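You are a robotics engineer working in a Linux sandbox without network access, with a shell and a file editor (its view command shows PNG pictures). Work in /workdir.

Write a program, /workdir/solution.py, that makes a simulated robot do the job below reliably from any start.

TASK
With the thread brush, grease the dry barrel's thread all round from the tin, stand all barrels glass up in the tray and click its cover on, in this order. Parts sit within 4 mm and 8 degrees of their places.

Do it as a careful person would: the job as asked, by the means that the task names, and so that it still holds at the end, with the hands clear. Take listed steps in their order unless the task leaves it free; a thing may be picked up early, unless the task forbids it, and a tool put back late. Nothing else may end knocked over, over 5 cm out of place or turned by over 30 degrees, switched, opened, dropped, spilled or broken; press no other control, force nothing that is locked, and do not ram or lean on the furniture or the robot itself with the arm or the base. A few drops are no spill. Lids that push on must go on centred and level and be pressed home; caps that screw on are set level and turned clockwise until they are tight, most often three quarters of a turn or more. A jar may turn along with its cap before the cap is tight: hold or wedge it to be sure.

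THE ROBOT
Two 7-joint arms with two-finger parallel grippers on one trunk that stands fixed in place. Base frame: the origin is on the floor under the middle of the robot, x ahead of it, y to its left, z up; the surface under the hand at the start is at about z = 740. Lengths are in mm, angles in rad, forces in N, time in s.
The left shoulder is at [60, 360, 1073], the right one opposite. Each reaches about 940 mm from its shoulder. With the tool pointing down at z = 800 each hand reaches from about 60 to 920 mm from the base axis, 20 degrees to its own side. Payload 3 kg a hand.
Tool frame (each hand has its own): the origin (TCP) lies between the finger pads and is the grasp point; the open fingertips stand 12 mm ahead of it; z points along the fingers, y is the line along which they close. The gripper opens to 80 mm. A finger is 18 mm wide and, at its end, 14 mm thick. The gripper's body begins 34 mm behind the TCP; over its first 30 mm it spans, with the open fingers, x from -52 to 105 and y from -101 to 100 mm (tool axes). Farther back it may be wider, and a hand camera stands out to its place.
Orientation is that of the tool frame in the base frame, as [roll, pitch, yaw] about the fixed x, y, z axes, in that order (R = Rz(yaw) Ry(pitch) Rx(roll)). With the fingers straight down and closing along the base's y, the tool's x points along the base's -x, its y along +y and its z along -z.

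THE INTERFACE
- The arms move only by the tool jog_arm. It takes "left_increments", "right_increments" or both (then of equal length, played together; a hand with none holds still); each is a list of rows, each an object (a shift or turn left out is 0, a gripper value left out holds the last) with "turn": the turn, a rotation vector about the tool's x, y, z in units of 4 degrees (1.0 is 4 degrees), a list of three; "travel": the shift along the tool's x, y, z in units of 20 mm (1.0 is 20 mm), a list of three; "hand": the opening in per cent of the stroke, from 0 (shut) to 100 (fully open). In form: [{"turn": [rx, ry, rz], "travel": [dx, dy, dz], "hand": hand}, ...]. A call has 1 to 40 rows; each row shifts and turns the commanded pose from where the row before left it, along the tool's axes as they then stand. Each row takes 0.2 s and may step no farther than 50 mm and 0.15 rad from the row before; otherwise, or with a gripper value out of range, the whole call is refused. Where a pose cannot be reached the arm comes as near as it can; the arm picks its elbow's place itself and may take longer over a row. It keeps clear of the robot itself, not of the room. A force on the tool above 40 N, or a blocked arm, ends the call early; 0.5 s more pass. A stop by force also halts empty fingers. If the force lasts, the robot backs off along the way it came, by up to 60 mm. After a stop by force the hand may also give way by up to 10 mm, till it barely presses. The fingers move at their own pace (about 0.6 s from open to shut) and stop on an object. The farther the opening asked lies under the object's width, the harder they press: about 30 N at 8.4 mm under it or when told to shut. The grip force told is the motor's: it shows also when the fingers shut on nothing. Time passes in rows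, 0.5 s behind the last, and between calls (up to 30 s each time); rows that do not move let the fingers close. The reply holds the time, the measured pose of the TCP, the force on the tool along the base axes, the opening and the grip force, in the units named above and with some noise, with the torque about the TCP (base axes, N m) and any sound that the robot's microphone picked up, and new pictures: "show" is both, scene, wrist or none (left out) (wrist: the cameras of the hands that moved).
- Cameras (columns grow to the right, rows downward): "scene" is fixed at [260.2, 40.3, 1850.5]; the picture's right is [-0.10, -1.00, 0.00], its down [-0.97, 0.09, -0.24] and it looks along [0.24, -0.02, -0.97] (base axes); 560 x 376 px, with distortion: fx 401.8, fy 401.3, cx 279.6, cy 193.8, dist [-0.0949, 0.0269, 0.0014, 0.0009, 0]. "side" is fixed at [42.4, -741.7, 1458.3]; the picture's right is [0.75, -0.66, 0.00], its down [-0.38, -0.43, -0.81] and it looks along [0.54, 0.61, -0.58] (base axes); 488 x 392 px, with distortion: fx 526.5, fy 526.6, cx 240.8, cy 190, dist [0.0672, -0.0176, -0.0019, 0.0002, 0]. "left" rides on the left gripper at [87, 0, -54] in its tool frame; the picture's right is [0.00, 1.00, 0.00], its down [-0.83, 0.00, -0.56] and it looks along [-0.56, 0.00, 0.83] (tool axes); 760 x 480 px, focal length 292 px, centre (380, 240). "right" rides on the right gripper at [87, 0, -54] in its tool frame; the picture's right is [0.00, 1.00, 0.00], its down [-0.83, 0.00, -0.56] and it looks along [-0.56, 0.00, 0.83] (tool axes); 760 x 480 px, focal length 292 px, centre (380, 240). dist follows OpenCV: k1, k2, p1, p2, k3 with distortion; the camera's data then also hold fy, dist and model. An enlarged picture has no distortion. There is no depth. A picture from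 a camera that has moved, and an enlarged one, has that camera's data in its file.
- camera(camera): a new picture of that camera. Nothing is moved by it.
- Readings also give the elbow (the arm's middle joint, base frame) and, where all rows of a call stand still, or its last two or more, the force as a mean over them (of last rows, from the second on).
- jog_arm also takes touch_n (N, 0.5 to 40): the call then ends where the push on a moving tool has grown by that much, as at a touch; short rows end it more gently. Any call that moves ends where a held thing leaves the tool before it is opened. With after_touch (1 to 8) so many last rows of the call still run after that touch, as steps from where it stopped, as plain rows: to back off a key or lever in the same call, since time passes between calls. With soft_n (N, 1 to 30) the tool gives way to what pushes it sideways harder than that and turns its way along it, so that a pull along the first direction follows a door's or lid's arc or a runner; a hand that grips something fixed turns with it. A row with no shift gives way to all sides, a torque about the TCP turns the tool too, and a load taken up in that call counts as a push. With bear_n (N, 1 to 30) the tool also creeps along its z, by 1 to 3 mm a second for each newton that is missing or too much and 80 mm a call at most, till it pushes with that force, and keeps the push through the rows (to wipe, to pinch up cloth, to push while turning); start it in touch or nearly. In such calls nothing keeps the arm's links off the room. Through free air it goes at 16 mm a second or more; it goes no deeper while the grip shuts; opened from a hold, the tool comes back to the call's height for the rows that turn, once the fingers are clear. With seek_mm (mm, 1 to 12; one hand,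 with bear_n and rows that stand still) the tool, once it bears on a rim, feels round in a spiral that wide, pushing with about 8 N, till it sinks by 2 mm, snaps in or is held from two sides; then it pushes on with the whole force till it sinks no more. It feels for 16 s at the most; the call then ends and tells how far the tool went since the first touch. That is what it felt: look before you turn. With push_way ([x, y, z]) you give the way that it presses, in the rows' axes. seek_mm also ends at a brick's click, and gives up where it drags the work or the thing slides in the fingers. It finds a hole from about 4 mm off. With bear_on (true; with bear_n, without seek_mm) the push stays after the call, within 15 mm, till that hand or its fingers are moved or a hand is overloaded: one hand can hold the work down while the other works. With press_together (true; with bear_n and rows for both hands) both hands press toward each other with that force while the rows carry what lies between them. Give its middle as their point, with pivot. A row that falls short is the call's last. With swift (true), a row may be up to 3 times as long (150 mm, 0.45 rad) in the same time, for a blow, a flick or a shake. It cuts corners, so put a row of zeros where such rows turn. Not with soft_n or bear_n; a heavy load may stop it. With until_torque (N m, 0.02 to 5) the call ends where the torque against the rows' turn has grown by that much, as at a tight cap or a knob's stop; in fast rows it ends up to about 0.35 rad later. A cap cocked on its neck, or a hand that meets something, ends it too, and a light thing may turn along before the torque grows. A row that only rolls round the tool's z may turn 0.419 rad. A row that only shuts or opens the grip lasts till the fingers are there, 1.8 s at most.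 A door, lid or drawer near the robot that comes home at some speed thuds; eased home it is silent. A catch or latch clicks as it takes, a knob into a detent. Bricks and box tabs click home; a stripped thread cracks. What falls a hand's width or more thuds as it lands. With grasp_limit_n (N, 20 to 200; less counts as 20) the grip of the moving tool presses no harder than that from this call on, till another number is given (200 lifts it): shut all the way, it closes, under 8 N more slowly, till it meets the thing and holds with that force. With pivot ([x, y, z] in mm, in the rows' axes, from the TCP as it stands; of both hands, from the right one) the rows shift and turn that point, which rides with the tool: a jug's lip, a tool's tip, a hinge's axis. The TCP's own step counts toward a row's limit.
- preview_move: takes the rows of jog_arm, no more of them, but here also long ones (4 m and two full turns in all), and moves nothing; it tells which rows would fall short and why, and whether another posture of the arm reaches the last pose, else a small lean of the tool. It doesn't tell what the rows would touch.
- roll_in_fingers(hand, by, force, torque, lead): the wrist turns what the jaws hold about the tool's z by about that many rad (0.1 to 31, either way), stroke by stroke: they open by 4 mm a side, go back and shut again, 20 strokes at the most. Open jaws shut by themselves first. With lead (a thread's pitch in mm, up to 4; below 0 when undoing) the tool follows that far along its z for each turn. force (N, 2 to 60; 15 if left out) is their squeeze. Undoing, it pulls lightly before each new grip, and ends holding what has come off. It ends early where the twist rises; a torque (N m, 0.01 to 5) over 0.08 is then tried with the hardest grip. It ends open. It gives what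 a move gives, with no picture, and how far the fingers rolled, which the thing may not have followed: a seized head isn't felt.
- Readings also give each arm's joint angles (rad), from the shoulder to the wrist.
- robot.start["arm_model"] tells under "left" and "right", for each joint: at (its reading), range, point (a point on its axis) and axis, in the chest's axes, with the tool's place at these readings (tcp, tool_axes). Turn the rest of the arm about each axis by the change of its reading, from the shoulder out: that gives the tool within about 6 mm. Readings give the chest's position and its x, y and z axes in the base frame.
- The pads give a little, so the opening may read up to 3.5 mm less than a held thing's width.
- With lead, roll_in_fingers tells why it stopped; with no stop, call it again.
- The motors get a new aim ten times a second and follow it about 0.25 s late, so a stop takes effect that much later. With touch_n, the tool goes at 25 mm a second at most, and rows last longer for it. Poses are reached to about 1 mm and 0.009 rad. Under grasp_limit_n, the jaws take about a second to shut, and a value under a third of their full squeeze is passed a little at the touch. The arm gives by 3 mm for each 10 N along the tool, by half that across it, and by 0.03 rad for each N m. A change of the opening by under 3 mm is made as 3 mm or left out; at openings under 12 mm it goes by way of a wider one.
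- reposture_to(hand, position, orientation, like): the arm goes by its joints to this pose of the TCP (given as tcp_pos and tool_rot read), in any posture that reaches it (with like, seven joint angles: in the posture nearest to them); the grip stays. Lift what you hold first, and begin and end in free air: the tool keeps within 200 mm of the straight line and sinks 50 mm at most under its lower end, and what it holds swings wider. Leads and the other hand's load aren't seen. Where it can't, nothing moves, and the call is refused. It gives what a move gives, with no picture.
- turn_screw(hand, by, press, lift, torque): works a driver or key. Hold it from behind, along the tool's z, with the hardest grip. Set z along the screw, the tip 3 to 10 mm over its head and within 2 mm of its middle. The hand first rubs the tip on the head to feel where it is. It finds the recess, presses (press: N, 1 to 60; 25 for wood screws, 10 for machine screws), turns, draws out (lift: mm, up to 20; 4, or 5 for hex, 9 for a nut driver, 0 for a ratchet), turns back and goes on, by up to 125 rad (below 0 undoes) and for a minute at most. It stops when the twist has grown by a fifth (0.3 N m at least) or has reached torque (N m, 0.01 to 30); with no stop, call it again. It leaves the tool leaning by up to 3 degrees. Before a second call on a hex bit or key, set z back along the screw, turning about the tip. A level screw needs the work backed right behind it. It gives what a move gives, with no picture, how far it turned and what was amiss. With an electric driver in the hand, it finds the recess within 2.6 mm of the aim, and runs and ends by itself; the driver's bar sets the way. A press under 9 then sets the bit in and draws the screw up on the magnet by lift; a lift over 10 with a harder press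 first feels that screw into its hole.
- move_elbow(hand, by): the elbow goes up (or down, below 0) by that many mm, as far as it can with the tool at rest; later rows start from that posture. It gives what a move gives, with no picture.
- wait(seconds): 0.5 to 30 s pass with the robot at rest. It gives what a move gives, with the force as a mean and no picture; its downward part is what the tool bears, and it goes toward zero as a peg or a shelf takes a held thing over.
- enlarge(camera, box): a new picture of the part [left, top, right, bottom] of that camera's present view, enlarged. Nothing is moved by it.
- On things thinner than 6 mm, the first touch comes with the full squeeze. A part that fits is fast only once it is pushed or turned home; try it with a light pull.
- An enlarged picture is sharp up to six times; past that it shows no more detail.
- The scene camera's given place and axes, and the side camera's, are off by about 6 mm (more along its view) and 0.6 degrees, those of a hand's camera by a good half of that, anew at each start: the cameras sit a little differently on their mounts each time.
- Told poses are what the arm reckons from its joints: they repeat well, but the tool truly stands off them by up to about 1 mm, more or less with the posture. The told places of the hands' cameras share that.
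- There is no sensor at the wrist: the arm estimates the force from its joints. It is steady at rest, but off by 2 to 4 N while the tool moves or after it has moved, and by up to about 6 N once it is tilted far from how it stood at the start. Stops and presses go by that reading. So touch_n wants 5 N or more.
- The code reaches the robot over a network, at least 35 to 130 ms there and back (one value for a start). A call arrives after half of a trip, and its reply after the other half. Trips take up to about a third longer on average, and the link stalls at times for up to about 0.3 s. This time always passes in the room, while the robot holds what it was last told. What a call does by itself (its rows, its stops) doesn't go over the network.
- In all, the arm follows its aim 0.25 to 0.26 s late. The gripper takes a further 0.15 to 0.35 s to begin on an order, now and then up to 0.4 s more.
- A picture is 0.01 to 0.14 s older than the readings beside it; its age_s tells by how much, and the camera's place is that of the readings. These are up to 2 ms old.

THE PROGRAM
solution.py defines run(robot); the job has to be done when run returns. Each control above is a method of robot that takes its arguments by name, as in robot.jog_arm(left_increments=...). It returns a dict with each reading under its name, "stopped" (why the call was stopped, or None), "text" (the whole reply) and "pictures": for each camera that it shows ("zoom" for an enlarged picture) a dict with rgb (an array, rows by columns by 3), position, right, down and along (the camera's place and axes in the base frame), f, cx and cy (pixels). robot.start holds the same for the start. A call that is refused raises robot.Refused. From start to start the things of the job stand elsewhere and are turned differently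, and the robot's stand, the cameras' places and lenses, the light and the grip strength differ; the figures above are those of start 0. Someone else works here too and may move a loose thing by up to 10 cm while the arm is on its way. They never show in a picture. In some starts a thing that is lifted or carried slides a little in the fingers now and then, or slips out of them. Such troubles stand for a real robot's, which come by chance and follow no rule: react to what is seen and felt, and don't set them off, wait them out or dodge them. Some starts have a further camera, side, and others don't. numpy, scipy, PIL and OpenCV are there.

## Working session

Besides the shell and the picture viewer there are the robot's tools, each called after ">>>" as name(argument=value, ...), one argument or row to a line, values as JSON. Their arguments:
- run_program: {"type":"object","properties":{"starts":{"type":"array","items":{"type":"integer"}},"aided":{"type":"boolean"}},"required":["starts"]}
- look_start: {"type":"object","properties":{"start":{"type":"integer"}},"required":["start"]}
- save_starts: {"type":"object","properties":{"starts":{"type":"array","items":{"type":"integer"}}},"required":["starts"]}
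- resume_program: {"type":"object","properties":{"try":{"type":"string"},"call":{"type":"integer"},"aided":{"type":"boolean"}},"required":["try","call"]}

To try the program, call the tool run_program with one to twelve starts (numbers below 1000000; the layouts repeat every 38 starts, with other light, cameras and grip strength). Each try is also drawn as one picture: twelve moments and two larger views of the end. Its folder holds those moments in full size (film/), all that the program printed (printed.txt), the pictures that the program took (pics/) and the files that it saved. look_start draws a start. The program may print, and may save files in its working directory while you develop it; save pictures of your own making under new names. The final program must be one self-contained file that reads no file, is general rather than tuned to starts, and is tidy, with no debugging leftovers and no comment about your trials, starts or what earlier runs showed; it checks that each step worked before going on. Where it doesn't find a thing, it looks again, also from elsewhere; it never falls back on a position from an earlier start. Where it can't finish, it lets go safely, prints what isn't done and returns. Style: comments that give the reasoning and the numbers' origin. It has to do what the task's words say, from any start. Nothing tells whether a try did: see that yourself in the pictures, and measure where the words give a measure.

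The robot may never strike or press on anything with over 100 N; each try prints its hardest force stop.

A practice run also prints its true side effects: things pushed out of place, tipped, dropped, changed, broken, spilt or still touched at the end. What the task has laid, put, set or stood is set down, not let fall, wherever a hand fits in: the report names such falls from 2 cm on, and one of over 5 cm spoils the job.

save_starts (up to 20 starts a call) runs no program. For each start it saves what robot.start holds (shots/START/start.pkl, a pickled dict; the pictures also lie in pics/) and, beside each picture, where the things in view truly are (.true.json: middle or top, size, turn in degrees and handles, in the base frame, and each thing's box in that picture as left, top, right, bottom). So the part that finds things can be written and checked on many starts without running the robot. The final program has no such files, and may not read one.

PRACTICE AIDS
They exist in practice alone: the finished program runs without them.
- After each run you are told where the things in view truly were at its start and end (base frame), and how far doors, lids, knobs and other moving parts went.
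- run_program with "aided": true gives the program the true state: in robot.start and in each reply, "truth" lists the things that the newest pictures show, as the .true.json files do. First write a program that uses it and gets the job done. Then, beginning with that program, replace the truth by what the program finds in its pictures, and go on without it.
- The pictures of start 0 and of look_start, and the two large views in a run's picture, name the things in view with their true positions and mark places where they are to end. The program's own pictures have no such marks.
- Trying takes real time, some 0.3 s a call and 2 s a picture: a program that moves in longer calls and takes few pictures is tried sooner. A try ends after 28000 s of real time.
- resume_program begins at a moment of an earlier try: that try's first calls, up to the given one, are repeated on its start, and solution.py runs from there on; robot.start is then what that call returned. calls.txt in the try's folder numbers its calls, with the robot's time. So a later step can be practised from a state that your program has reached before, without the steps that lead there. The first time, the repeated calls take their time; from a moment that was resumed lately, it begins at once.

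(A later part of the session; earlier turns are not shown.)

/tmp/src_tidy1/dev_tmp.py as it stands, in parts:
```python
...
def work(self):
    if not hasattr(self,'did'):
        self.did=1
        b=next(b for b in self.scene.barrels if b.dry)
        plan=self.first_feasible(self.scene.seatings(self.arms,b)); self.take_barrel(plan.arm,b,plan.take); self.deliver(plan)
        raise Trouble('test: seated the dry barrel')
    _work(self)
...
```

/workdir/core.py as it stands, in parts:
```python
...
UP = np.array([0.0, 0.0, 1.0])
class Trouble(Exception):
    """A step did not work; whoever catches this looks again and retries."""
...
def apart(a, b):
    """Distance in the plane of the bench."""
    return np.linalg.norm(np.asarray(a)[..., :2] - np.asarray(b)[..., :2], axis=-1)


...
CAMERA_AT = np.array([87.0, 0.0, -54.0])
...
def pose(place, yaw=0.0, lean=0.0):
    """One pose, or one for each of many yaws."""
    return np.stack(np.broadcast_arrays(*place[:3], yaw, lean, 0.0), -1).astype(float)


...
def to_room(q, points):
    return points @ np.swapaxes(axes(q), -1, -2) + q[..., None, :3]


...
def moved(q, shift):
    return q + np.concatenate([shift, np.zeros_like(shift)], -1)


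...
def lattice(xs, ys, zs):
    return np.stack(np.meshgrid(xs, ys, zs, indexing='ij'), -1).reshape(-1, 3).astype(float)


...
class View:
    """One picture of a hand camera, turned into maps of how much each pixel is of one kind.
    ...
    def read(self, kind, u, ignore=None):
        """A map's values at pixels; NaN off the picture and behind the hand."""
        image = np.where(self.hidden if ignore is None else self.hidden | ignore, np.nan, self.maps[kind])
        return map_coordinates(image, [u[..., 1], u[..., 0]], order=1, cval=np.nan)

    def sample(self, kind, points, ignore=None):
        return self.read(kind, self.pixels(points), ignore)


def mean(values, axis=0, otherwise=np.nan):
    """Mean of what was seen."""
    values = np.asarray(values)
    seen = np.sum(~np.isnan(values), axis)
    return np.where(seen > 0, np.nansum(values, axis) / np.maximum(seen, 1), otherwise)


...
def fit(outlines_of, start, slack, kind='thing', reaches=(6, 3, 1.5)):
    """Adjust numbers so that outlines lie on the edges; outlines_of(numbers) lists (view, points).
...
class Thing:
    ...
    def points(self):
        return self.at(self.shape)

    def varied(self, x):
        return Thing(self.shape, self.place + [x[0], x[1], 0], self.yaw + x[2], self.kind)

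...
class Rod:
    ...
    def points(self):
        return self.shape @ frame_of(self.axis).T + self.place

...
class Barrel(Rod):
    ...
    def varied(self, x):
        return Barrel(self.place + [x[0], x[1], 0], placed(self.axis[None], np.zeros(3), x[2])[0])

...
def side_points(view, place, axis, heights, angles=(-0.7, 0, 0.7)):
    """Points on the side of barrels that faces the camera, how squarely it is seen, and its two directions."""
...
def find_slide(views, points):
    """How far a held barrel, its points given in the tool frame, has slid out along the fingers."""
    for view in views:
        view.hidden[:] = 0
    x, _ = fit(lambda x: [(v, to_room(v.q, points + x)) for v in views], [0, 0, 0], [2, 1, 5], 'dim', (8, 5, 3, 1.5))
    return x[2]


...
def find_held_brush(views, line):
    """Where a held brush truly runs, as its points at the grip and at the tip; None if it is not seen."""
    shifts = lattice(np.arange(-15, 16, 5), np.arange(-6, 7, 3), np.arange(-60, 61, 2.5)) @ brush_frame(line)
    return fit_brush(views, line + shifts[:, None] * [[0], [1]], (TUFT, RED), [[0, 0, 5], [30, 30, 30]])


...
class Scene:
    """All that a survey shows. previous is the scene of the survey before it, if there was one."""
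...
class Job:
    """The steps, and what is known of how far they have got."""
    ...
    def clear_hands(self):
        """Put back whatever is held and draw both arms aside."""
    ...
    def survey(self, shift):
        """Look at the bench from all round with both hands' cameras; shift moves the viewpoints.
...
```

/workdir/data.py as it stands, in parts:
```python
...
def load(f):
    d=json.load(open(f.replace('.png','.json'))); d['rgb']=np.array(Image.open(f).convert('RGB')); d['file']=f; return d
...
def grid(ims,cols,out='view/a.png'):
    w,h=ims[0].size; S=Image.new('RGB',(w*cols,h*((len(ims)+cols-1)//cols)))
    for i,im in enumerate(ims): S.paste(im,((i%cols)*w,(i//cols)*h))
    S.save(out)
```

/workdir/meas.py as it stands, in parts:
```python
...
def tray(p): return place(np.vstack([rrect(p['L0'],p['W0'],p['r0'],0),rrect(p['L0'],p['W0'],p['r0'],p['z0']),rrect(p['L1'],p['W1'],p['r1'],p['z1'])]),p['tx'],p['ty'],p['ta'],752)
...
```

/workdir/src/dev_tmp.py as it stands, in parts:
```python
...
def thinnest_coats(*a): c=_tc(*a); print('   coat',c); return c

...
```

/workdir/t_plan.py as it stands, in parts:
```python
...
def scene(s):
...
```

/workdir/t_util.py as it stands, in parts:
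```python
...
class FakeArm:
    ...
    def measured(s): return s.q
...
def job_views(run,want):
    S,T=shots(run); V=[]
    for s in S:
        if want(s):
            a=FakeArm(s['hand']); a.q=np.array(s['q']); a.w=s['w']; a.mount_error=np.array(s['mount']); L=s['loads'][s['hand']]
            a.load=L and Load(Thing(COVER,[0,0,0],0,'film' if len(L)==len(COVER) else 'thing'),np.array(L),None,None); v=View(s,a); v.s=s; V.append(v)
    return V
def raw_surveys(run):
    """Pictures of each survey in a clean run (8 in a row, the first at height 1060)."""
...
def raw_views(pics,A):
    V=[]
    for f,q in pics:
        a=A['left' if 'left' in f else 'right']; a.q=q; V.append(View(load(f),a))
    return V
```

View /workdir/view/a.png

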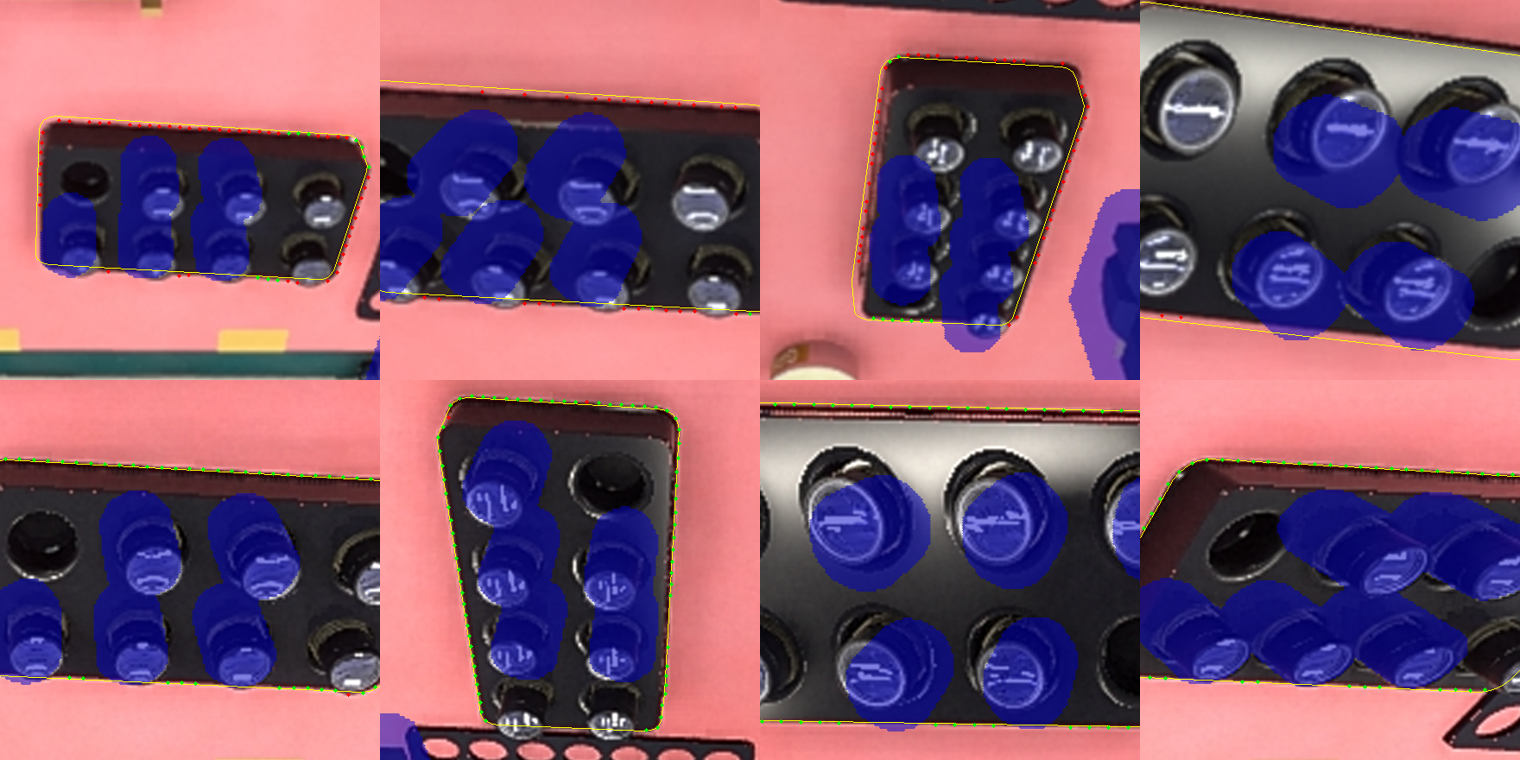

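```bash
cd /workdir; cat surv.sh; cat > t25.py <<'EOF'
exec(open('t_util.py').read())
import sys
for run in sys.argv[1:]:
    A={h:FakeArm(h) for h in('left','right')}
    pics=raw_surveys(run)[0]; V=raw_views(pics,A)
    try: S=Scene(V,list(A.values()),None)
    except Trouble as e: print(run,e); continue
    out=[]
    for h in A:
        W=[v for v in V if v.arm is A[h]]
        x,c=fit(lambda x:[(v,S.tray.varied(x).points()) for v in W],[0,0,0],[8,8,.1],'thing',(10,5,3,1.5))
        B=[fit(lambda x:[(v,b.varied(x).points()) for v in W],[0,0,0],[5,5,.2],'dim')[0][:2] for b in S.barrels]
        out.append((x*[1,1,100],c,np.median(B,0)))
    x,c=fit(lambda x:[(v,S.tray.varied(x).points()) for v in V],[0,0,0],[8,8,.1],'thing',(10,5,3,1.5))
    print(run[-3:],'joint',round(c,2),'L',out[0][0].round(1),round(out[0][1],2),'R',out[1][0].round(1),round(out[1][1],2),'L-R tray',(out[0][0]-out[1][0]).round(1),'barrels',(out[0][2]-out[1][2]).round(1),flush=True)
EOF
nproc; ls -d runs/081_* runs/079_* | xargs -P 4 -n 3 env OMP_NUM_THREADS=1 OPENBLAS_NUM_THREADS=1 python3 t25.py | sort
```

```text
#!/bin/bash
cd /workdir; cat src/[0-9]*.py > core.py; rm -f /tmp/surv_*.json
for p in "$@"; do ls -d runs/${p}_*; done | OMP_NUM_THREADS=1 OPENBLAS_NUM_THREADS=1 xargs -P $(nproc) -n1 python3 t_surv.py
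python3 - <<'P'
import json,glob,numpy as np
np.set_printoptions(suppress=True,precision=2)
R=[r for f in sorted(glob.glob('/tmp/surv_*.json')) for r in json.load(open(f))]
for k in sorted({r[1] for r in R}):
    X=[r for r in R if r[1]==k]
    if k=='fail': print('FAIL',[(x[0],x[2],x[3] if isinstance(x[3],str) else '') for x in X])
    elif k=='count': print('count',len(X),[x for x in X if x[3]!=8])
    else:
        v=np.array([x[3] for x in X]); w=X[np.abs(v).max(1).argmax()]
        print(k,len(v),'rms',np.sqrt((v**2).mean(0)),'max',np.abs(v).max(0),'min',v.min(0) if k in('dry','glassmin') else '',w[0],w[2])
P
2
210 joint 0.82 L [1.3 0.7 0.7] 0.97 R [-0.3 -0.4  0.2] 0.99 L-R tray [1.5 1.1 0.6] barrels [1.2 0.5]
211 joint 0.92 L [-0.4 -0.1  0. ] 0.89 R [ 0.2  0.1 -0.1] 0.95 L-R tray [-0.6 -0.2  0.1] barrels [-0.3 -0.8]
212 joint 0.91 L [-0.   1.2  0.1] 0.95 R [ 0.2 -0.5 -0.2] 0.98 L-R tray [-0.2  1.7  0.3] barrels [-0.3  1.3]
213 joint 0.95 L [-0.5  0.2 -0.2] 0.94 R [ 0.2 -0.  -0.1] 0.96 L-R tray [-0.7  0.3 -0.1] barrels [-0.  0.]
214 joint 0.75 L [ 1.6 -1.7 -0.2] 0.93 R [-0.1  0.2 -0.1] 0.89 L-R tray [ 1.7 -2.  -0.1] barrels [ 1.  -1.4]
215 joint 0.89 L [0.5 0.1 0.1] 0.92 R [-0.6 -0.  -0.1] 0.96 L-R tray [1.1 0.1 0.2] barrels [ 0.9 -0.1]
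216 joint 0.82 L [-0.1  2.2 -0. ] 0.9 R [ 0.2 -0.2 -0.2] 0.98 L-R tray [-0.3  2.4  0.2] barrels [0.1 1.8]
217 joint 0.85 L [-0.6  1.6  0.2] 0.95 R [ 0.4 -0.3 -0.1] 0.98 L-R tray [-1.   1.8  0.3] barrels [-1.1  1.4]
218 joint 0.97 L [-0.1 -0.   0.2] 0.97 R [ 0.1  0.  -0.2] 0.98 L-R tray [-0.2 -0.   0.4] barrels [-0.1 -0.2]
219 joint 0.9 L [ 0.3 -0.2  0. ] 0.89 R [-0.1  0.1 -0.1] 0.9 L-R tray [ 0.5 -0.3  0.1] barrels [ 0.1 -0.5]
220 joint 0.93 L [ 0.9  0.6 -0.2] 0.91 R [-0.5 -0.3 -0.1] 0.98 L-R tray [ 1.4  0.8 -0.1] barrels [1.1 0.8]
221 joint 0.86 L [0.9 0.8 0.1] 0.92 R [-0.3 -0.2  0.1] 0.96 L-R tray [ 1.2  1.  -0.1] barrels [0.9 1.1]
222 joint 0.89 L [-0.5  1.1  0. ] 0.93 R [ 0.3 -0.3 -0.1] 0.95 L-R tray [-0.8  1.4  0.2] barrels [-1.   0.8]
223 joint 0.54 L [ 0.4 -0.  -0. ] 0.97 R [-1.2 -3.4 -1. ] 0.97 L-R tray [1.6 3.4 1. ] barrels [-0.   1.7]
224 joint 0.95 L [-0.1 -0.7  0.2] 0.98 R [ 0.1  0.5 -0.2] 0.97 L-R tray [-0.2 -1.2  0.4] barrels [-0.2 -1.2]
225 joint 0.95 L [0.2 0.2 0.1] 0.94 R [-0.2 -0.3 -0.1] 0.96 L-R tray [0.4 0.5 0.3] barrels [ 0.5 -0.3]
226 joint 0.57 L [2.6 1.6 0.3] 0.96 R [-0.1 -0.2  0.1] 0.97 L-R tray [2.7 1.8 0.3] barrels [2.1 1.4]
227 joint 0.89 L [-0.2 -0.9 -0.1] 0.95 R [ 0.2  0.6 -0.1] 0.98 L-R tray [-0.4 -1.4 -0. ] barrels [-0.1 -1.2]
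228 joint 0.97 L [ 0.2 -0.   0.3] 0.97 R [-0.2  0.  -0.2] 0.97 L-R tray [ 0.4 -0.   0.4] barrels [-0.3 -0.6]
229 joint 0.74 L [1.7 0.9 0.3] 0.93 R [-0.3 -0.2  0.3] 0.94 L-R tray [2.1 1.  0. ] barrels [1.5 1.5]
230 joint 0.86 L [0.9 0.9 0.4] 0.94 R [-0.4 -0.6  0.1] 0.95 L-R tray [1.2 1.5 0.3] barrels [0.8 1. ]
231 joint 0.93 L [0.6 0.3 0.2] 0.94 R [-0.3 -0.1 -0.2] 0.95 L-R tray [0.9 0.4 0.4] barrels [0.5 0.1]
232 joint 0.87 L [0.7 1.7 0.1] 0.95 R [ 0.1 -0.2 -0.1] 0.98 L-R tray [0.6 1.9 0.2] barrels [0.2 2.2]
233 joint 0.76 L [-0.8  1.3 -0.5] 0.96 R [ 0.1 -0.2 -0. ] 0.88 L-R tray [-0.8  1.5 -0.4] barrels [-0.7  1.7]
```

```bash
cd /workdir && cat t19.py t21.py; cat runs/081_start231/printed.txt | cut -c1-110; ls runs/081_start231/pics | grep -c zoom; python3 t21.py 079; echo; python3 t21.py 072; python3 - <<'EOF'
from data import *
fs=sorted(glob.glob('runs/081_start231/pics/*zoom*.png'),key=lambda f:int(f.split('/')[-1].split('_')[0]))
grid([Image.open(f).resize((250,250)) for f in fs],5)
EOF
```

```text
# last five close-ups of the given runs, whole thread in view
import glob,sys
from data import *
from PIL import ImageDraw
ims=[]; size=int(sys.argv[2])
for r in sys.argv[3:]:
    for f in sorted(glob.glob(f'runs/{r}/pics/*_zoom.png'),key=lambda f:int(f.split('/')[-1].split('_')[0]))[-5:]:
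        im=Image.open(f).convert('RGB').crop((230,110,530,410)).rotate(180).resize((size,size),Image.LANCZOS)
        ImageDraw.Draw(im).text((2,2),r.split('start')[1],fill=(255,255,0)); ims.append(im)
grid(ims,5 if size>140 else 10,sys.argv[1])
# coat readings from the last close-ups of clean runs (mount error not logged: centred on the yellow)
from t_util import *
import sys
for r in sorted(glob.glob(f'runs/{sys.argv[1]}_*')):
    fs=sorted(glob.glob(r+'/pics/*_zoom.png'),key=lambda f:int(f.split('/')[-1].split('_')[0]))[-5:]
    V=[]
    for f in fs:
        s=load(f); a=FakeArm('right'); q=pose((0,0,0),np.pi/2,.52)
        a.q=moved(q,np.array(s['position'])-to_room(q,CAMERA_AT[None])[0]); V.append(View(s,a))
    foot=a.q[:3]-[0,-150,15]
    def y(d): return np.mean([mean(v.sample('yellow',foot+lattice(d[0]+np.linspace(-12,12,25),[-9],d[1]+np.arange(5,20.1))),0,0.) for v in V])
    dx,dz=max(product(np.arange(-7,7.1),np.arange(-12,13)),key=y)
    print(r[-3:],int(dz),thinnest_coats(V,foot+[dx,0,dz]).round(2),end='; ')
Starting over from a fresh look: the right arm did not get there (stopped in row 9 (right hand): the held thin
Starting over from a fresh look: the left arm did not get there (stopped in row 8 (left hand): the held thing 
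Starting over from a fresh look: the brush does not touch the thread
Starting over from a fresh look: the right arm did not get there (stopped in row 6 (left hand): the held thing
Starting over from a fresh look: the thread is not greased all round
Starting over from a fresh look: the left arm did not get there (stopped in row 6 (left hand): the held thing 
Starting over from a fresh look: the brush has turned in the fingers
Starting over from a fresh look: the thread is not greased all round
Starting over from a fresh look: the left arm did not get there (stopped in row 3 (left hand): the held thing 
The job is done.
32
210 8 [0.9  0.87]; 211 3 [0.96 0.89]; 212 5 [0.87 0.87]; 213 -5 [0.92 0.91]; 214 5 [0.92 0.93]; 215 3 [0.8  0.84]; 216 -3 [0.9  0.86]; 217 10 [0.81 0.8 ]; 218 -4 [0.92 0.93]; 219 -2 [0.93 0.76]; 220 8 [0.93 0.94]; 221 3 [0.75 0.77]; 
200 -2 [0.94 0.92]; 201 -2 [0.92 0.9 ]; 202 1 [0.9  0.86]; 203 1 [0.87 0.84]; 204 6 [0.92 0.86]; 205 6 [0.91 0.9 ]; 206 6 [0.92 0.87]; 207 0 [0.89 0.87]; 208 3 [0.96 0.92]; 209 -2 [0.91 0.92]; 
```

View /workdir/view/a.png

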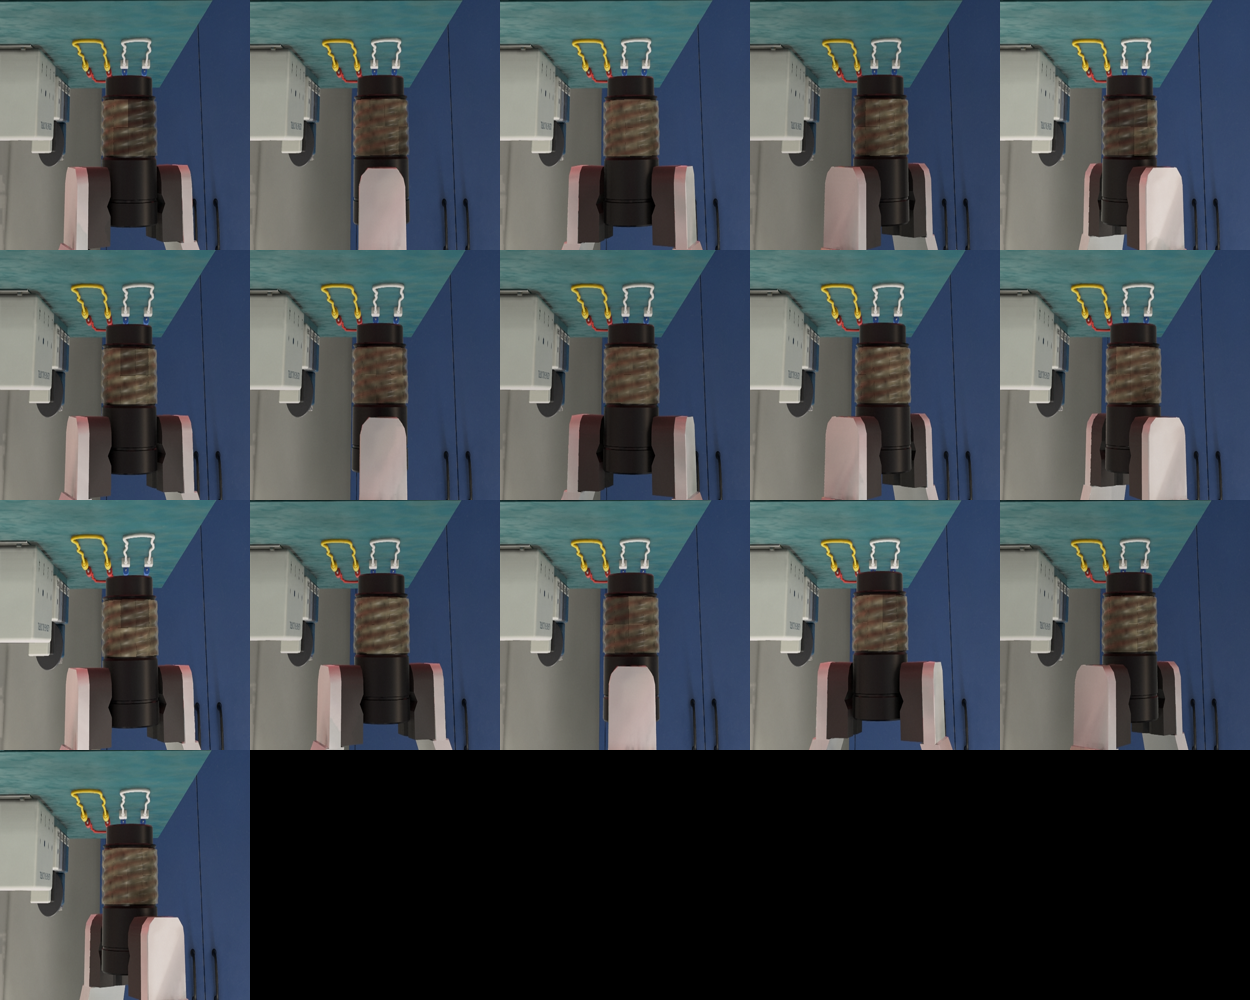

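```bash
cd /workdir && cat > t26.py <<'EOF'
# coat statistics on every group of five close-ups of clean runs
exec(open('t_util.py').read())
import sys,pickle
out={}
for r in sorted(sum([glob.glob(f'runs/{a}_*') for a in sys.argv[1:]],[])):
    al=sorted(glob.glob(r+'/pics/*_zoom.png'),key=lambda f:int(f.split('/')[-1].split('_')[0]))
    G=[]
    for f in al:
        n=int(f.split('/')[-1].split('_')[0])
        if G and n-G[-1][-1][0]<8: G[-1].append((n,f))
        else: G.append([(n,f)])
    for g in G:
        if len(g)!=5: continue
        V=[]
        for _,f in g:
            s=load(f); a=FakeArm('right'); q=pose((0,0,0),np.pi/2,.52)
            a.q=moved(q,np.array(s['position'])-to_room(q,CAMERA_AT[None])[0]); v=View(s,a); V.append(v)
            for i,c in enumerate('RGB'): v.maps[c]=s['rgb'][...,i].astype(np.float32)
        foot=a.q[:3]-[0,-150,15]
        def y(d): return np.mean([mean(v.sample('yellow',foot+lattice(d[0]+np.linspace(-12,12,25),[-9],d[1]+np.arange(5,20.1))),0,0.) for v in V])
        dx,dz=max(product(np.arange(-7,7.1),np.arange(-12,13)),key=y); foot=foot+[dx,0,dz]
        H=np.arange(0,25,.25); An=np.linspace(-1,1,81)
        U=np.array([[v.sample(c,side_points(v,foot,UP,H,An)[0]).reshape(len(H),len(An)) for c in 'RGB'] for v in V])
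        out[(r[-3:],g[0][0])]=(U,thinnest_coats(V,foot),dx,dz)
pickle.dump(out,open('/tmp/coats.pkl','wb'))
EOF
time python3 t26.py 072 079 081; cat > t27.py <<'EOF'
import pickle,numpy as np
np.set_printoptions(precision=2,suppress=True,linewidth=170)
D=pickle.load(open('/tmp/coats.pkl','rb')); H=np.arange(0,25,.25); An=np.linspace(-1,1,81)
for k,(U,old,dx,dz) in D.items():
    P=np.array([[[np.nanmean(U[v][:,(H>=r)&(H<r+5)][:,:,abs(An-a)<=.15],(1,2)) for a in(-.48,-.16,.16,.48)] for v in range(5)] for r in(6.5,13.5)]) # row,view,angle,rgb
    Y=P[...,1]-P[...,2]; L=P[...,0]+P[...,1]
    def rel(X):
        X=X/np.median(X,1,keepdims=True); return X.min((1,2))
    def pair(X):
        q=X[0]/X[1]; q=q/np.median(q); return np.array([q.min(),1/q.max()])
    print(k,int(dx),old,'Ycol',rel(Y),'Ypair',pair(Y),'Lpair',pair(L))
EOF
python3 t27.py
```

```text
('200', 175) 2 [0.94 0.92] Ycol [0.89 0.79] Ypair [0.92 0.89] Lpair [0.94 0.86]
('201', 272) 0 [0.92 0.9 ] Ycol [0.83 0.76] Ypair [0.9  0.75] Lpair [0.93 0.8 ]
('202', 340) 3 [0.8  0.85] Ycol [0.48 0.71] Ypair [0.55 0.81] Lpair [0.85 0.86]
('202', 579) 3 [0.9  0.86] Ycol [0.74 0.79] Ypair [0.71 0.82] Lpair [0.8  0.81]
('203', 455) 4 [0.87 0.84] Ycol [0.67 0.57] Ypair [0.82 0.71] Lpair [0.85 0.66]
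('204', 190) -2 [0.92 0.86] Ycol [0.84 0.63] Ypair [0.88 0.78] Lpair [0.91 0.7 ]
('205', 421) -1 [0.91 0.9 ] Ycol [0.8  0.64] Ypair [0.83 0.64] Lpair [0.86 0.63]
('206', 412) 5 [0.92 0.87] Ycol [0.76 0.61] Ypair [0.85 0.75] Lpair [0.85 0.7 ]
('207', 181) 2 [0.89 0.87] Ycol [0.69 0.7 ] Ypair [0.89 0.72] Lpair [0.92 0.72]
('208', 180) 2 [0.96 0.92] Ycol [0.74 0.69] Ypair [0.82 0.87] Lpair [0.91 0.7 ]
('209', 184) 3 [0.91 0.92] Ycol [0.78 0.66] Ypair [0.83 0.7 ] Lpair [0.85 0.65]
('210', 266) -1 [0.9  0.87] Ycol [0.72 0.63] Ypair [0.85 0.74] Lpair [0.85 0.79]
('211', 275) -2 [0.96 0.89] Ycol [0.74 0.58] Ypair [0.85 0.63] Lpair [0.86 0.63]
('212', 197) -5 [0.87 0.87] Ycol [0.81 0.69] Ypair [0.88 0.79] Lpair [0.87 0.73]
('213', 233) 2 [0.92 0.91] Ycol [0.9  0.81] Ypair [0.86 0.88] Lpair [0.9  0.85]
('214', 195) 2 [0.92 0.93] Ycol [0.84 0.85] Ypair [0.91 0.8 ] Lpair [0.92 0.77]
('215', 180) 5 [0.8  0.84] Ycol [0.73 0.74] Ypair [0.88 0.81] Lpair [0.89 0.77]
('216', 337) 0 [0.9  0.86] Ycol [0.86 0.75] Ypair [0.87 0.79] Lpair [0.89 0.7 ]
('217', 201) 3 [0.86 0.83] Ycol [0.79 0.78] Ypair [0.87 0.77] Lpair [0.89 0.81]
('217', 369) 3 [0.81 0.8 ] Ycol [0.77 0.75] Ypair [0.89 0.74] Lpair [0.91 0.79]
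('218', 201) 4 [0.92 0.93] Ycol [0.83 0.79] Ypair [0.85 0.88] Lpair [0.83 0.91]
('219', 331) 3 [ 0.91 -0.22] Ycol [ 0.77 -0.21] Ypair [-13.97   0.11] Lpair [0.78 0.25]
('219', 865) 1 [0.93 0.76] Ycol [0.85 0.48] Ypair [0.79 0.52] Lpair [0.81 0.63]
('220', 269) -1 [0.93 0.94] Ycol [0.83 0.72] Ypair [0.86 0.89] Lpair [0.87 0.81]
('221', 660) -1 [ 0.82 -0.2 ] Ycol [ 0.55 -0.17] Ypair [-8.81  0.2 ] Lpair [0.74 0.56]
('221', 992) -2 [0.75 0.77] Ycol [0.57 0.64] Ypair [0.53 0.61] Lpair [0.7  0.76]
('222', 179) -2 [0.88 0.85] Ycol [0.78 0.68] Ypair [0.85 0.79] Lpair [0.86 0.73]
('223', 186) 3 [0.9  0.88] Ycol [0.88 0.73] Ypair [0.84 0.82] Lpair [0.89 0.76]
('224', 185) 1 [0.89 0.86] Ycol [0.79 0.63] Ypair [0.79 0.77] Lpair [0.83 0.71]
('225', 439) 5 [0.89 0.88] Ycol [0.81 0.69] Ypair [0.89 0.73] Lpair [0.93 0.7 ]
('226', 797) -3 [0.88 0.87] Ycol [0.77 0.79] Ypair [0.89 0.92] Lpair [0.9 0.9]
('227', 832) 5 [0.89 0.9 ] Ycol [0.68 0.65] Ypair [0.86 0.82] Lpair [0.87 0.78]
('228', 282) 1 [0.9  0.84] Ycol [0.79 0.67] Ypair [0.87 0.8 ] Lpair [0.92 0.82]
('229', 187) 0 [0.91 0.89] Ycol [0.81 0.78] Ypair [0.89 0.87] Lpair [0.89 0.88]
('230', 253) -3 [0.89 0.89] Ycol [0.82 0.69] Ypair [0.82 0.76] Lpair [0.84 0.77]
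('231', 468) -1 [0.69 0.81] Ycol [0.48 0.72] Ypair [0.54 0.61] Lpair [0.72 0.71]
('231', 781) -3 [0.8  0.92] Ycol [0.63 0.79] Ypair [0.62 0.83] Lpair [0.72 0.81]
('231', 940) -3 [0.79 0.92] Ycol [0.65 0.75] Ypair [0.75 0.83] Lpair [0.8  0.86]
('232', 184) 0 [0.86 0.86] Ycol [0.6  0.63] Ypair [0.9  0.81] Lpair [0.9  0.82]
('233', 194) 3 [0.92 0.86] Ycol [0.64 0.54] Ypair [0.86 0.71] Lpair [0.91 0.71]
real	1m25.100s
user	1m25.054s
sys	0m0.192s
```

```bash
cd /workdir && cat src/dev_t.py src/dev_s2.py; python3 - <<'EOF'
exec(open('t_util.py').read())
print([p[0][0].split('/')[-1] for p in raw_surveys('runs/081_start231')])
EOF
ls runs/081_start231/pics | grep zoom.png | tr '\n' ' '; grep -n "enlarge" runs/081_start231/calls.txt | tr '\n' ';'; grep -n -B1 -A0 "preview" runs/081_start231/calls.txt | grep preview | tr '\n' ';'
```

```text
def setup(robot, place):
    job = Job(robot); L, R = job.arms
    L.q[3] = -1.2; L.q = L.measured(); R.q[3] = 1.57; R.q = R.measured()
    L.mount_error = np.array([1.907, 0.133, -1.941, -0.07, 0.126, -0.198]); R.mount_error = np.array([0.271, 0.544, -2.515, 0.112, -0.192, -0.206])
    job.work_place = np.array(place, float); job.foot = job.work_place - 35 * UP
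    b = Barrel(job.foot + 18 * UP, UP)
    L.load = Load(b, to_tool(L.q, b.points()), L.q, 23)
    br = Brush((420, -45, 774), (0, 1, 0)); q = working_grip(br)
    R.load = Load(br, to_tool(q, br.points()), q, 7.5)
    class S:
        brush_home = brush = br
        def route(s, arm, a, b, load): return [b]
    job.scene = S()
    job.note_brush_line(to_tool(q, br.at([BRUSH_GRIP, BRUSH_HALF])))
    return job
def tell(job):
    T = {t['name']: t for t in job.robot.camera(camera='left')['truth']}
    br, ba = T['thread brush'], T['dry barrel']
    return br['foot_top_z'][1] - 4 - ba['foot_top_z'][0], br['centre'][1] + 104 - ba['centre'][1]
def run(robot):
    job = setup(robot, (540, 308, 860))
    for side, row, pull in TESTS:
        job.measure_brush()
        def beside(gap, past): return job.brush_pose(job.foot + [side * gap, past, row], 0.14)
        start, end = ROLL[::-side if pull else side]
        job.roll_to(start)
        job.right.move(beside(24, -30), beside(24, 5), step=5, rest=2); a = tell(job)
        job.right.move(beside(11, 5), step=8, rest=3); b = tell(job); f = job.right.reply['left_wrist_force']
        job.roll_to(end, turn=0.11); c = tell(job)
        print('side', side, 'row', row, 'pull', pull, a, b, c, f)
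        job.right.move(beside(24, 5), beside(24, -30), rest=0)
    job.put_back(job.right)
    job.roll_to(0.6)
    job.coat_is_whole()
TESTS = [(1, 20.5, 0), (-1, 19, 0), (1, 8, 0), (-1, 6.5, 0)]

_coat=Job.coat_is_whole
def coat(self):
    _coat(self); raise SystemExit
Job.coat_is_whole=coat
_run2=run
def run(robot):
    try: _run2(robot)
    except SystemExit: pass
['009_left.png', '084_left.png', '198_left.png', '275_left.png', '439_left.png', '488_left.png', '539_left.png', '683_left.png', '800_left.png', '911_left.png']
468_zoom.png 470_zoom.png 472_zoom.png 474_zoom.png 476_zoom.png 781_zoom.png 783_zoom.png 785_zoom.png 787_zoom.png 789_zoom.png 901_zoom.png 940_zoom.png 942_zoom.png 944_zoom.png 946_zoom.png 948_zoom.png 418:418 890.3 s enlarge;420:420 892.0 s enlarge;422:422 893.9 s enlarge;424:424 895.5 s enlarge;426:426 897.2 s enlarge;721:721 1526.7 s enlarge;723:723 1528.5 s enlarge;725:725 1530.1 s enlarge;727:727 1531.8 s enlarge;729:729 1533.5 s enlarge;838:838 1767.5 s enlarge;876:876 1856.5 s enlarge;878:878 1858.4 s enlarge;880:880 1860.1 s enlarge;882:882 1861.7 s enlarge;884:884 1863.4 s enlarge;25:25 64.8 s preview_move;83:83 192.2 s preview_move;96:96 218.8 s preview_move;183:183 399.3 s preview_move;254:254 548.1 s preview_move;408:408 869.0 s preview_move;455:455 973.1 s preview_move;505:505 1086.9 s preview_move;644:644 1373.8 s preview_move;758:758 1610.7 s preview_move;866:866 1834.9 s preview_move;887:887 1870.8 s preview_move;897:897 1892.0 s preview_move;911:911 1915.7 s preview_move;925:925 1938.4 s preview_move;939:939 1961.5 s preview_move;953:953 1983.1 s preview_move;967:967 2003.8 s preview_move;981:981 2024.7 s preview_move;995:995 2048.2 s preview_move;1008:1008 2077.6 s preview_move;
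```

```bash
cd /workdir && sed -n '730,745p' runs/081_start231/calls.txt | tr '\n' ';'; cat > src/dev_k.py <<'EOF'

def tell(job, tag):
    T = {t['name']: t for t in job.robot.r.camera(camera='left')['truth']}
    br, ba = T.get('thread brush'), T.get('dry barrel')
    if br and ba:
        q = job.left.measured()
        print('  ', tag, 'roll', round(q[3], 1), 'tip over foot', br['foot_top_z'][1] - 4 - ba['foot_top_z'][0], 'past', br['centre'][1] + 104 - ba['centre'][1], 'brush', br['centre'], br['yaw'], br['tilt'],
              'barrel', (ba['centre'] - q[:3]).round(1), ba['tilt'], 'F', job.right.reply['left_wrist_force'], job.right.q[0].round(1))
_roll = Job.roll_to
def roll_to(self, yaw, turn=0.4):
    if turn > 0.2: return _roll(self, yaw, turn)
    tell(self, 'start')
    for y in np.linspace(self.left.q[3], yaw, 4)[1:]:
        _roll(self, y, turn); self.right.reply = self.left.reply; tell(self, '     ')
Job.roll_to = roll_to
def _run(robot):
    job = Job(robot); job.rows_to_brush = [9.5]; job.coats = 2
    job.clear_hands(); job.survey(0)
    dry = [t for l in robot.log for t in l['truth'] if t['name'] == 'dry barrel'][0]
    for b in job.scene.barrels: b.dry = apart(b.place, dry['centre']) < 10
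    def stop(self): _thin(self); raise Trouble('end')
    _thin = Job.thin_rows; Job.thin_rows = stop
    try: job.work()
    except Trouble as e: print(e)
EOF
cat src/dev_log.py src/dev_k.py > src/dev_tmp.py && ./mk.sh dev_tmp.py
```

```text
730 1539.6 s jog_arm;731 1541.0 s jog_arm;732 1546.1 s jog_arm;733 1548.7 s jog_arm;734 1551.3 s jog_arm;735 1553.5 s jog_arm;736 1554.8 s jog_arm;737 1558.2 s jog_arm;738 1559.6 s jog_arm;739 1563.0 s jog_arm;740 1563.0 s camera;741 1565.0 s jog_arm;742 1565.1 s camera;743 1568.3 s jog_arm;744 1568.4 s camera;745 1571.4 s jog_arm;
```

>>> resume_program(
  try="081_start231",
  call=738,
  aided=true,
)

```text
start 231: the program ran to its end; ended at 1771 s after 120 calls; force stops 0; side effects: none; picture: runs/083_start231/film.png
truly, at the start (base frame, mm): thread brush middle [470.0, -195.0, 774.0], turned 90.0 degrees; dry barrel middle [483.0, 95.0, 770.0], turned -93.0 degrees; small blister tray middle [672.0, -175.0, 763.0], turned -84.0 degrees; finished barrel middle [554.0, -52.0, 770.0], turned -15.0 degrees; finished barrel middle [480.0, -52.0, 770.0], turned 106.0 degrees; finished barrel middle [519.0, -150.0, 770.0], turned 170.0 degrees; finished barrel middle [660.0, -20.0, 770.0], turned 137.0 degrees; finished barrel middle [428.0, -131.0, 770.0], turned -91.0 degrees; finished barrel middle [569.0, -105.0, 770.0], turned -1.0 degrees; finished barrel middle [702.0, 168.0, 770.0], turned -26.0 degrees; small clear cover middle [577.0, -460.0, 762.0], turned -161.0 degrees; grease tin middle [554.0, -241.0, 762.0], turned -104.0 degrees; lot hole plate middle [625.0, 65.0, 754.0], turned -94.0 degrees
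truly, at the end (base frame, mm): thread brush middle [468.0, -195.0, 774.0], turned 90.0 degrees; dry barrel middle [486.0, 110.0, 770.0], turned 124.0 degrees; small blister tray middle [672.0, -175.0, 763.0], turned -84.0 degrees; finished barrel middle [554.0, -52.0, 770.0], turned -15.0 degrees; finished barrel middle [480.0, -52.0, 770.0], turned 106.0 degrees; finished barrel middle [519.0, -150.0, 770.0], turned 170.0 degrees; finished barrel middle [660.0, -20.0, 770.0], turned 137.0 degrees; finished barrel middle [428.0, -131.0, 770.0], turned -91.0 degrees; finished barrel middle [569.0, -105.0, 770.0], turned -1.0 degrees; finished barrel middle [702.0, 168.0, 770.0], turned -26.0 degrees; small clear cover middle [577.0, -460.0, 762.0], turned -161.0 degrees; lot hole plate middle [625.0, 65.0, 754.0], turned -94.0 degrees; grease tin middle [554.0, -241.0, 762.0], turned -104.0 degrees; tray leaflet middle [905.0, -14.0, 873.0], turned -87.0 degrees
```

```bash
cd /workdir; cut -c1-230 runs/083_start231/out.txt
```

```text
   unwind 10 left survey [-0.36, -0.58, 0.0, 2.76, 0.0, 1.02, -0.29] [-0.333, -0.59, -0.024, 2.775, -0.019, 0.958, -0.346] None
plan 20 t 1595 grease 0 left 0.2 [487.0, 59.9, 787.0, -1.2, 0.0] [486.0, 110.0, 860.0, 0.0, 0.0]
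   held 37 dry barre [-0.2  0.1  0.1] tilt 0
   held 39 dry barre [ 0.6 -0.3  0.1] tilt 0
   cream 0.8547948996225994
   unwind 41 right dip [0.22, -0.08, 0.0, 2.56, 0.0, 0.67, -1.33] [0.108, -0.084, 0.115, 2.559, 0.019, 0.672, -1.361] None
   held 43 thread br [-0.6 -1.   0.9] tilt 47
   held 50 dry barre [ 0.3 -0.3  0.2] tilt 0
   held 52 dry barre [ 0.4  0.2 -0.1] tilt 0
   cream 0.8454682032267253
   start roll -3.0 tip over foot 11.0 past 5.0 brush [473.0, 11.0, 819.0] 91.0 45 barrel [  1.2  -0.1 -16.8] 0 F [2.8, -1.1, -0.3] 473.4
         roll -1.8 tip over foot 12.0 past 4.0 brush [473.0, 11.0, 819.0] 92.0 45 barrel [  0.3   0.7 -17.8] 0 F [4.0, 0.9, -0.6] 473.4
         roll -0.6 tip over foot 13.0 past 4.0 brush [473.0, 11.0, 819.0] 92.0 45 barrel [ -0.7   0.3 -17.2] 0 F [4.2, 0.2, -0.3] 473.4
         roll 0.6 tip over foot 13.0 past 5.0 brush [473.0, 11.0, 819.0] 92.0 45 barrel [ -0.9   0.5 -17.8] 0 F [3.8, 2.0, 0.7] 473.4
   start roll 0.6 tip over foot 13.0 past 7.0 brush [473.0, 12.0, 821.0] 92.0 45 barrel [ -0.9  -0.5 -16.8] 0 F [3.9, -0.3, -1.5] 473.4
         roll -0.6 tip over foot 13.0 past 6.0 brush [473.0, 12.0, 821.0] 92.0 45 barrel [ -1.2   0.6 -17.3] 0 F [3.5, -1.0, 0.1] 473.4
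         roll -1.8 tip over foot 13.0 past 6.0 brush [473.0, 12.0, 821.0] 92.0 45 barrel [  0.3   0.7 -17.7] 0 F [3.0, 0.6, -0.7] 473.4
         roll -3.0 tip over foot 13.0 past 7.0 brush [473.0, 12.0, 820.0] 92.0 45 barrel [  0.6  -0.1 -17.4] 0 F [3.0, -1.1, -0.6] 473.4
   unwind 71 right dip [0.23, -0.09, 0.0, 2.57, 0.0, 0.66, -1.32] [0.208, -0.093, 0.017, 2.567, 0.007, 0.661, -1.344] None
   held 73 thread br [-0.7 -0.1 -1.2] tilt 48
   held 80 dry barre [ 0.2 -0.1  0.7] tilt 0
   held 82 dry barre [ 0.6  0.4 -0.1] tilt 0
   cream 0.8416744867960613
   start roll 0.6 tip over foot 12.0 past 5.0 brush [499.0, 11.0, 819.0] 89.0 45 barrel [ -1.   -0.1 -18. ] 0 F [-2.8, 0.3, -0.6] 496.8
         roll -0.6 tip over foot 12.0 past 5.0 brush [499.0, 11.0, 819.0] 88.0 45 barrel [ -1.    0.2 -17.6] 0 F [-3.2, 1.2, 0.1] 496.8
         roll -1.8 tip over foot 12.0 past 4.0 brush [499.0, 11.0, 819.0] 88.0 45 barrel [  0.2   1.2 -17.1] 0 F [-2.0, 0.9, -0.9] 496.8
         roll -3.0 tip over foot 13.0 past 5.0 brush [499.0, 11.0, 819.0] 88.0 45 barrel [  0.5   0.4 -17.8] 0 F [-1.5, 1.7, -1.3] 496.8
   start roll -3.0 tip over foot 14.0 past 5.0 brush [499.0, 11.0, 821.0] 88.0 45 barrel [ -0.5   0.4 -17.8] 0 F [-1.5, -0.2, -1.9] 496.7
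         roll -1.8 tip over foot 15.0 past 5.0 brush [498.0, 11.0, 821.0] 88.0 45 barrel [ -0.5   0.5 -17. ] 0 F [-1.8, -0.7, -0.3] 496.7
         roll -0.6 tip over foot 14.0 past 6.0 brush [498.0, 12.0, 821.0] 88.0 45 barrel [ -0.4   0.2 -17.9] 0 F [-1.6, -0.3, 0.0] 496.7
         roll 0.6 tip over foot 14.0 past 6.0 brush [498.0, 12.0, 821.0] 88.0 45 barrel [ -0.9   0.4 -17.9] 0 F [-0.6, -0.9, 0.0] 496.7
   lower -0.5 [3.  1.9 2. ]
  # 104 grease>thin_rows>roll_to>roll_to stopped in row 3 (left hand): the held thing left the tool; the commanded pose is now the measured one []
the left arm did not get there (stopped in row 3 (left hand): the held thing left the tool; the commanded pose is now the measured one)
```

```bash
cd /workdir && cat > t28.py <<'EOF'
# errors of the held brush's tip and of the barrel's foot, from aided logs
exec(open('t_util.py').read())
import sys
for run in sys.argv[1:]:
    try: V=job_views(run,lambda s:s['tag'].endswith('measure_brush'))
    except Exception as e: print(run,'-',type(e).__name__); continue
    rows=[]
    i=0
    while i+1<len(V):
        W=V[i:i+2]
        if W[1].s['n']-W[0].s['n']!=2: i+=1; continue
        i+=2
        s=W[0].s; T={t['name']:t for w in W for t in w.s['truth']}
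        if 'thread brush' not in T or 'dry barrel' not in T or not s['loads']['right']: continue
        br,ba=T['thread brush'],T['dry barrel']
        P=to_room(np.array(s['qs']['right']),np.array(s['loads']['right'])); a,b=P[:8].mean(0),P[8:].mean(0)
        line=find_held_brush(W,np.array([a+(b-a)*70/210,b]))
        if line is None: continue
        sl=find_slide(W,W[0].arm.load.points)
        foot=W[0].q[2]-35-sl
        tt=br['foot_top_z'][1]-4; tf=ba['foot_top_z'][0]
        rows.append([line[1][2]-tt,foot-tf,sl,W[0].q[2]-35-tf])
        if len(rows)>=4: break
    if rows:
        R=np.array(rows); print(run[5:],len(R),'tip',R[:,0].mean().round(1),'foot',R[:,1].mean().round(1),'rel',(R[:,0]-R[:,1]).mean().round(1),'sd',(R[:,0]-R[:,1]).std().round(1),'slide',R[:,2].mean().round(1),'true slide',R[:,3].mean().round(1),np.round(s['mount'],1),flush=True)
EOF
ls -d runs/083_* runs/080_* runs/07[3-8]_* runs/06[23]_* runs/052_* | xargs -P 2 -n 2 env OMP_NUM_THREADS=1 OPENBLAS_NUM_THREADS=1 python3 t28.py
```

```text
062_start113 4 tip -1.1 foot -1.5 rel 0.4 sd 0.8 slide 1.2 true slide -0.3 [ 1.9  0.1 -1.9 -0.1  0.1 -0.2]
063_start1003 4 tip -1.9 foot -0.2 rel -1.7 sd 3.2 slide 2.6 true slide 2.4 [-5.2 -1.9 -2.6  0.  -0.2 -0.2]
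063_start103 4 tip -1.3 foot 0.0 rel -1.3 sd 2.3 slide -0.3 true slide -0.2 [-4.8 -1.5 -1.7 -0.1 -0.1 -0.6]
063_start1034 4 tip 0.9 foot 0.6 rel 0.4 sd 0.5 slide 0.1 true slide 0.7 [ 3.4 -3.9  3.3  0.4  0.3  0.1]
063_start112 4 tip 0.3 foot -0.9 rel 1.3 sd 1.0 slide 1.0 true slide 0.0 [-3.   4.7 -5.1  0.2 -0.1 -0.1]
073_start203 4 tip -0.7 foot -1.5 rel 0.8 sd 1.3 slide 1.8 true slide 0.3 [-1.3 -2.9  3.1  0.   0.3  0.3]
073_start205 4 tip 0.8 foot -1.0 rel 1.8 sd 0.6 slide 0.6 true slide -0.5 [ 3.  -1.8  7.4  0.2  0.2  0.1]
runs/074_start203 - FileNotFoundError
076_start203 4 tip -0.6 foot -0.9 rel 0.4 sd 0.5 slide 1.2 true slide 0.2 [-1.8 -2.8  2.9  0.1  0.4  0.1]
runs/077_start203 - FileNotFoundError
runs/075_start203 - FileNotFoundError
076_start202 4 tip 0.4 foot -1.1 rel 1.5 sd 0.5 slide 1.7 true slide 0.7 [  0.9   1.  -11.2   0.1  -0.2  -0.1]
078_start202 4 tip -0.2 foot -0.4 rel 0.2 sd 0.8 slide 0.4 true slide -0.0 [  0.7   0.6 -10.2   0.   -0.1  -0.2]
078_start205 4 tip 0.5 foot -0.9 rel 1.5 sd 0.3 slide 0.6 true slide -0.3 [ 3.1 -1.3  6.7  0.3  0.1  0.2]
078_start203 4 tip -0.8 foot -1.2 rel 0.4 sd 0.9 slide 1.8 true slide 0.6 [-1.6 -3.3  2.8 -0.   0.5 -0. ]
080_start219 4 tip 0.6 foot -0.0 rel 0.7 sd 1.5 slide 1.0 true slide 0.9 [ 2.2  0.2  4.4  0.2 -0.2  0. ]
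080_start221 4 tip -12.3 foot -0.9 rel -11.4 sd 21.6 slide 0.7 true slide -0.1 [-1.7  2.  -0.2  0.   0.1 -0.1]
083_start231 3 tip -1.3 foot 0.3 rel -1.7 sd 0.8 slide -0.0 true slide 0.3 [-0.4 -2.2  3.3 -0.1 -0.1 -0.1]/workdir/t28.py:16: RuntimeWarning: Mean of empty slice.
  P=to_room(np.array(s['qs']['right']),np.array(s['loads']['right'])); a,b=P[:8].mean(0),P[8:].mean(0)
numpy/_core/_methods.py:136: RuntimeWarning: invalid value encountered in divide
  ret = um.true_divide(
/workdir/t28.py:16: RuntimeWarning: Mean of empty slice.
  P=to_room(np.array(s['qs']['right']),np.array(s['loads']['right'])); a,b=P[:8].mean(0),P[8:].mean(0)
numpy/_core/_methods.py:136: RuntimeWarning: invalid value encountered in divide
  ret = um.true_divide(
/workdir/t28.py:16: RuntimeWarning: Mean of empty slice.
  P=to_room(np.array(s['qs']['right']),np.array(s['loads']['right'])); a,b=P[:8].mean(0),P[8:].mean(0)
numpy/_core/_methods.py:136: RuntimeWarning: invalid value encountered in divide
  ret = um.true_divide(
/workdir/t28.py:16: RuntimeWarning: Mean of empty slice.
  P=to_room(np.array(s['qs']['right']),np.array(s['loads']['right'])); a,b=P[:8].mean(0),P[8:].mean(0)
numpy/_core/_methods.py:136: RuntimeWarning: invalid value encountered in divide
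  ret = um.true_divide(
/workdir/t28.py:16: RuntimeWarning: Mean of empty slice.
  P=to_room(np.array(s['qs']['right']),np.array(s['loads']['right'])); a,b=P[:8].mean(0),P[8:].mean(0)
numpy/_core/_methods.py:136: RuntimeWarning: invalid value encountered in divide
  ret = um.true_divide(
```

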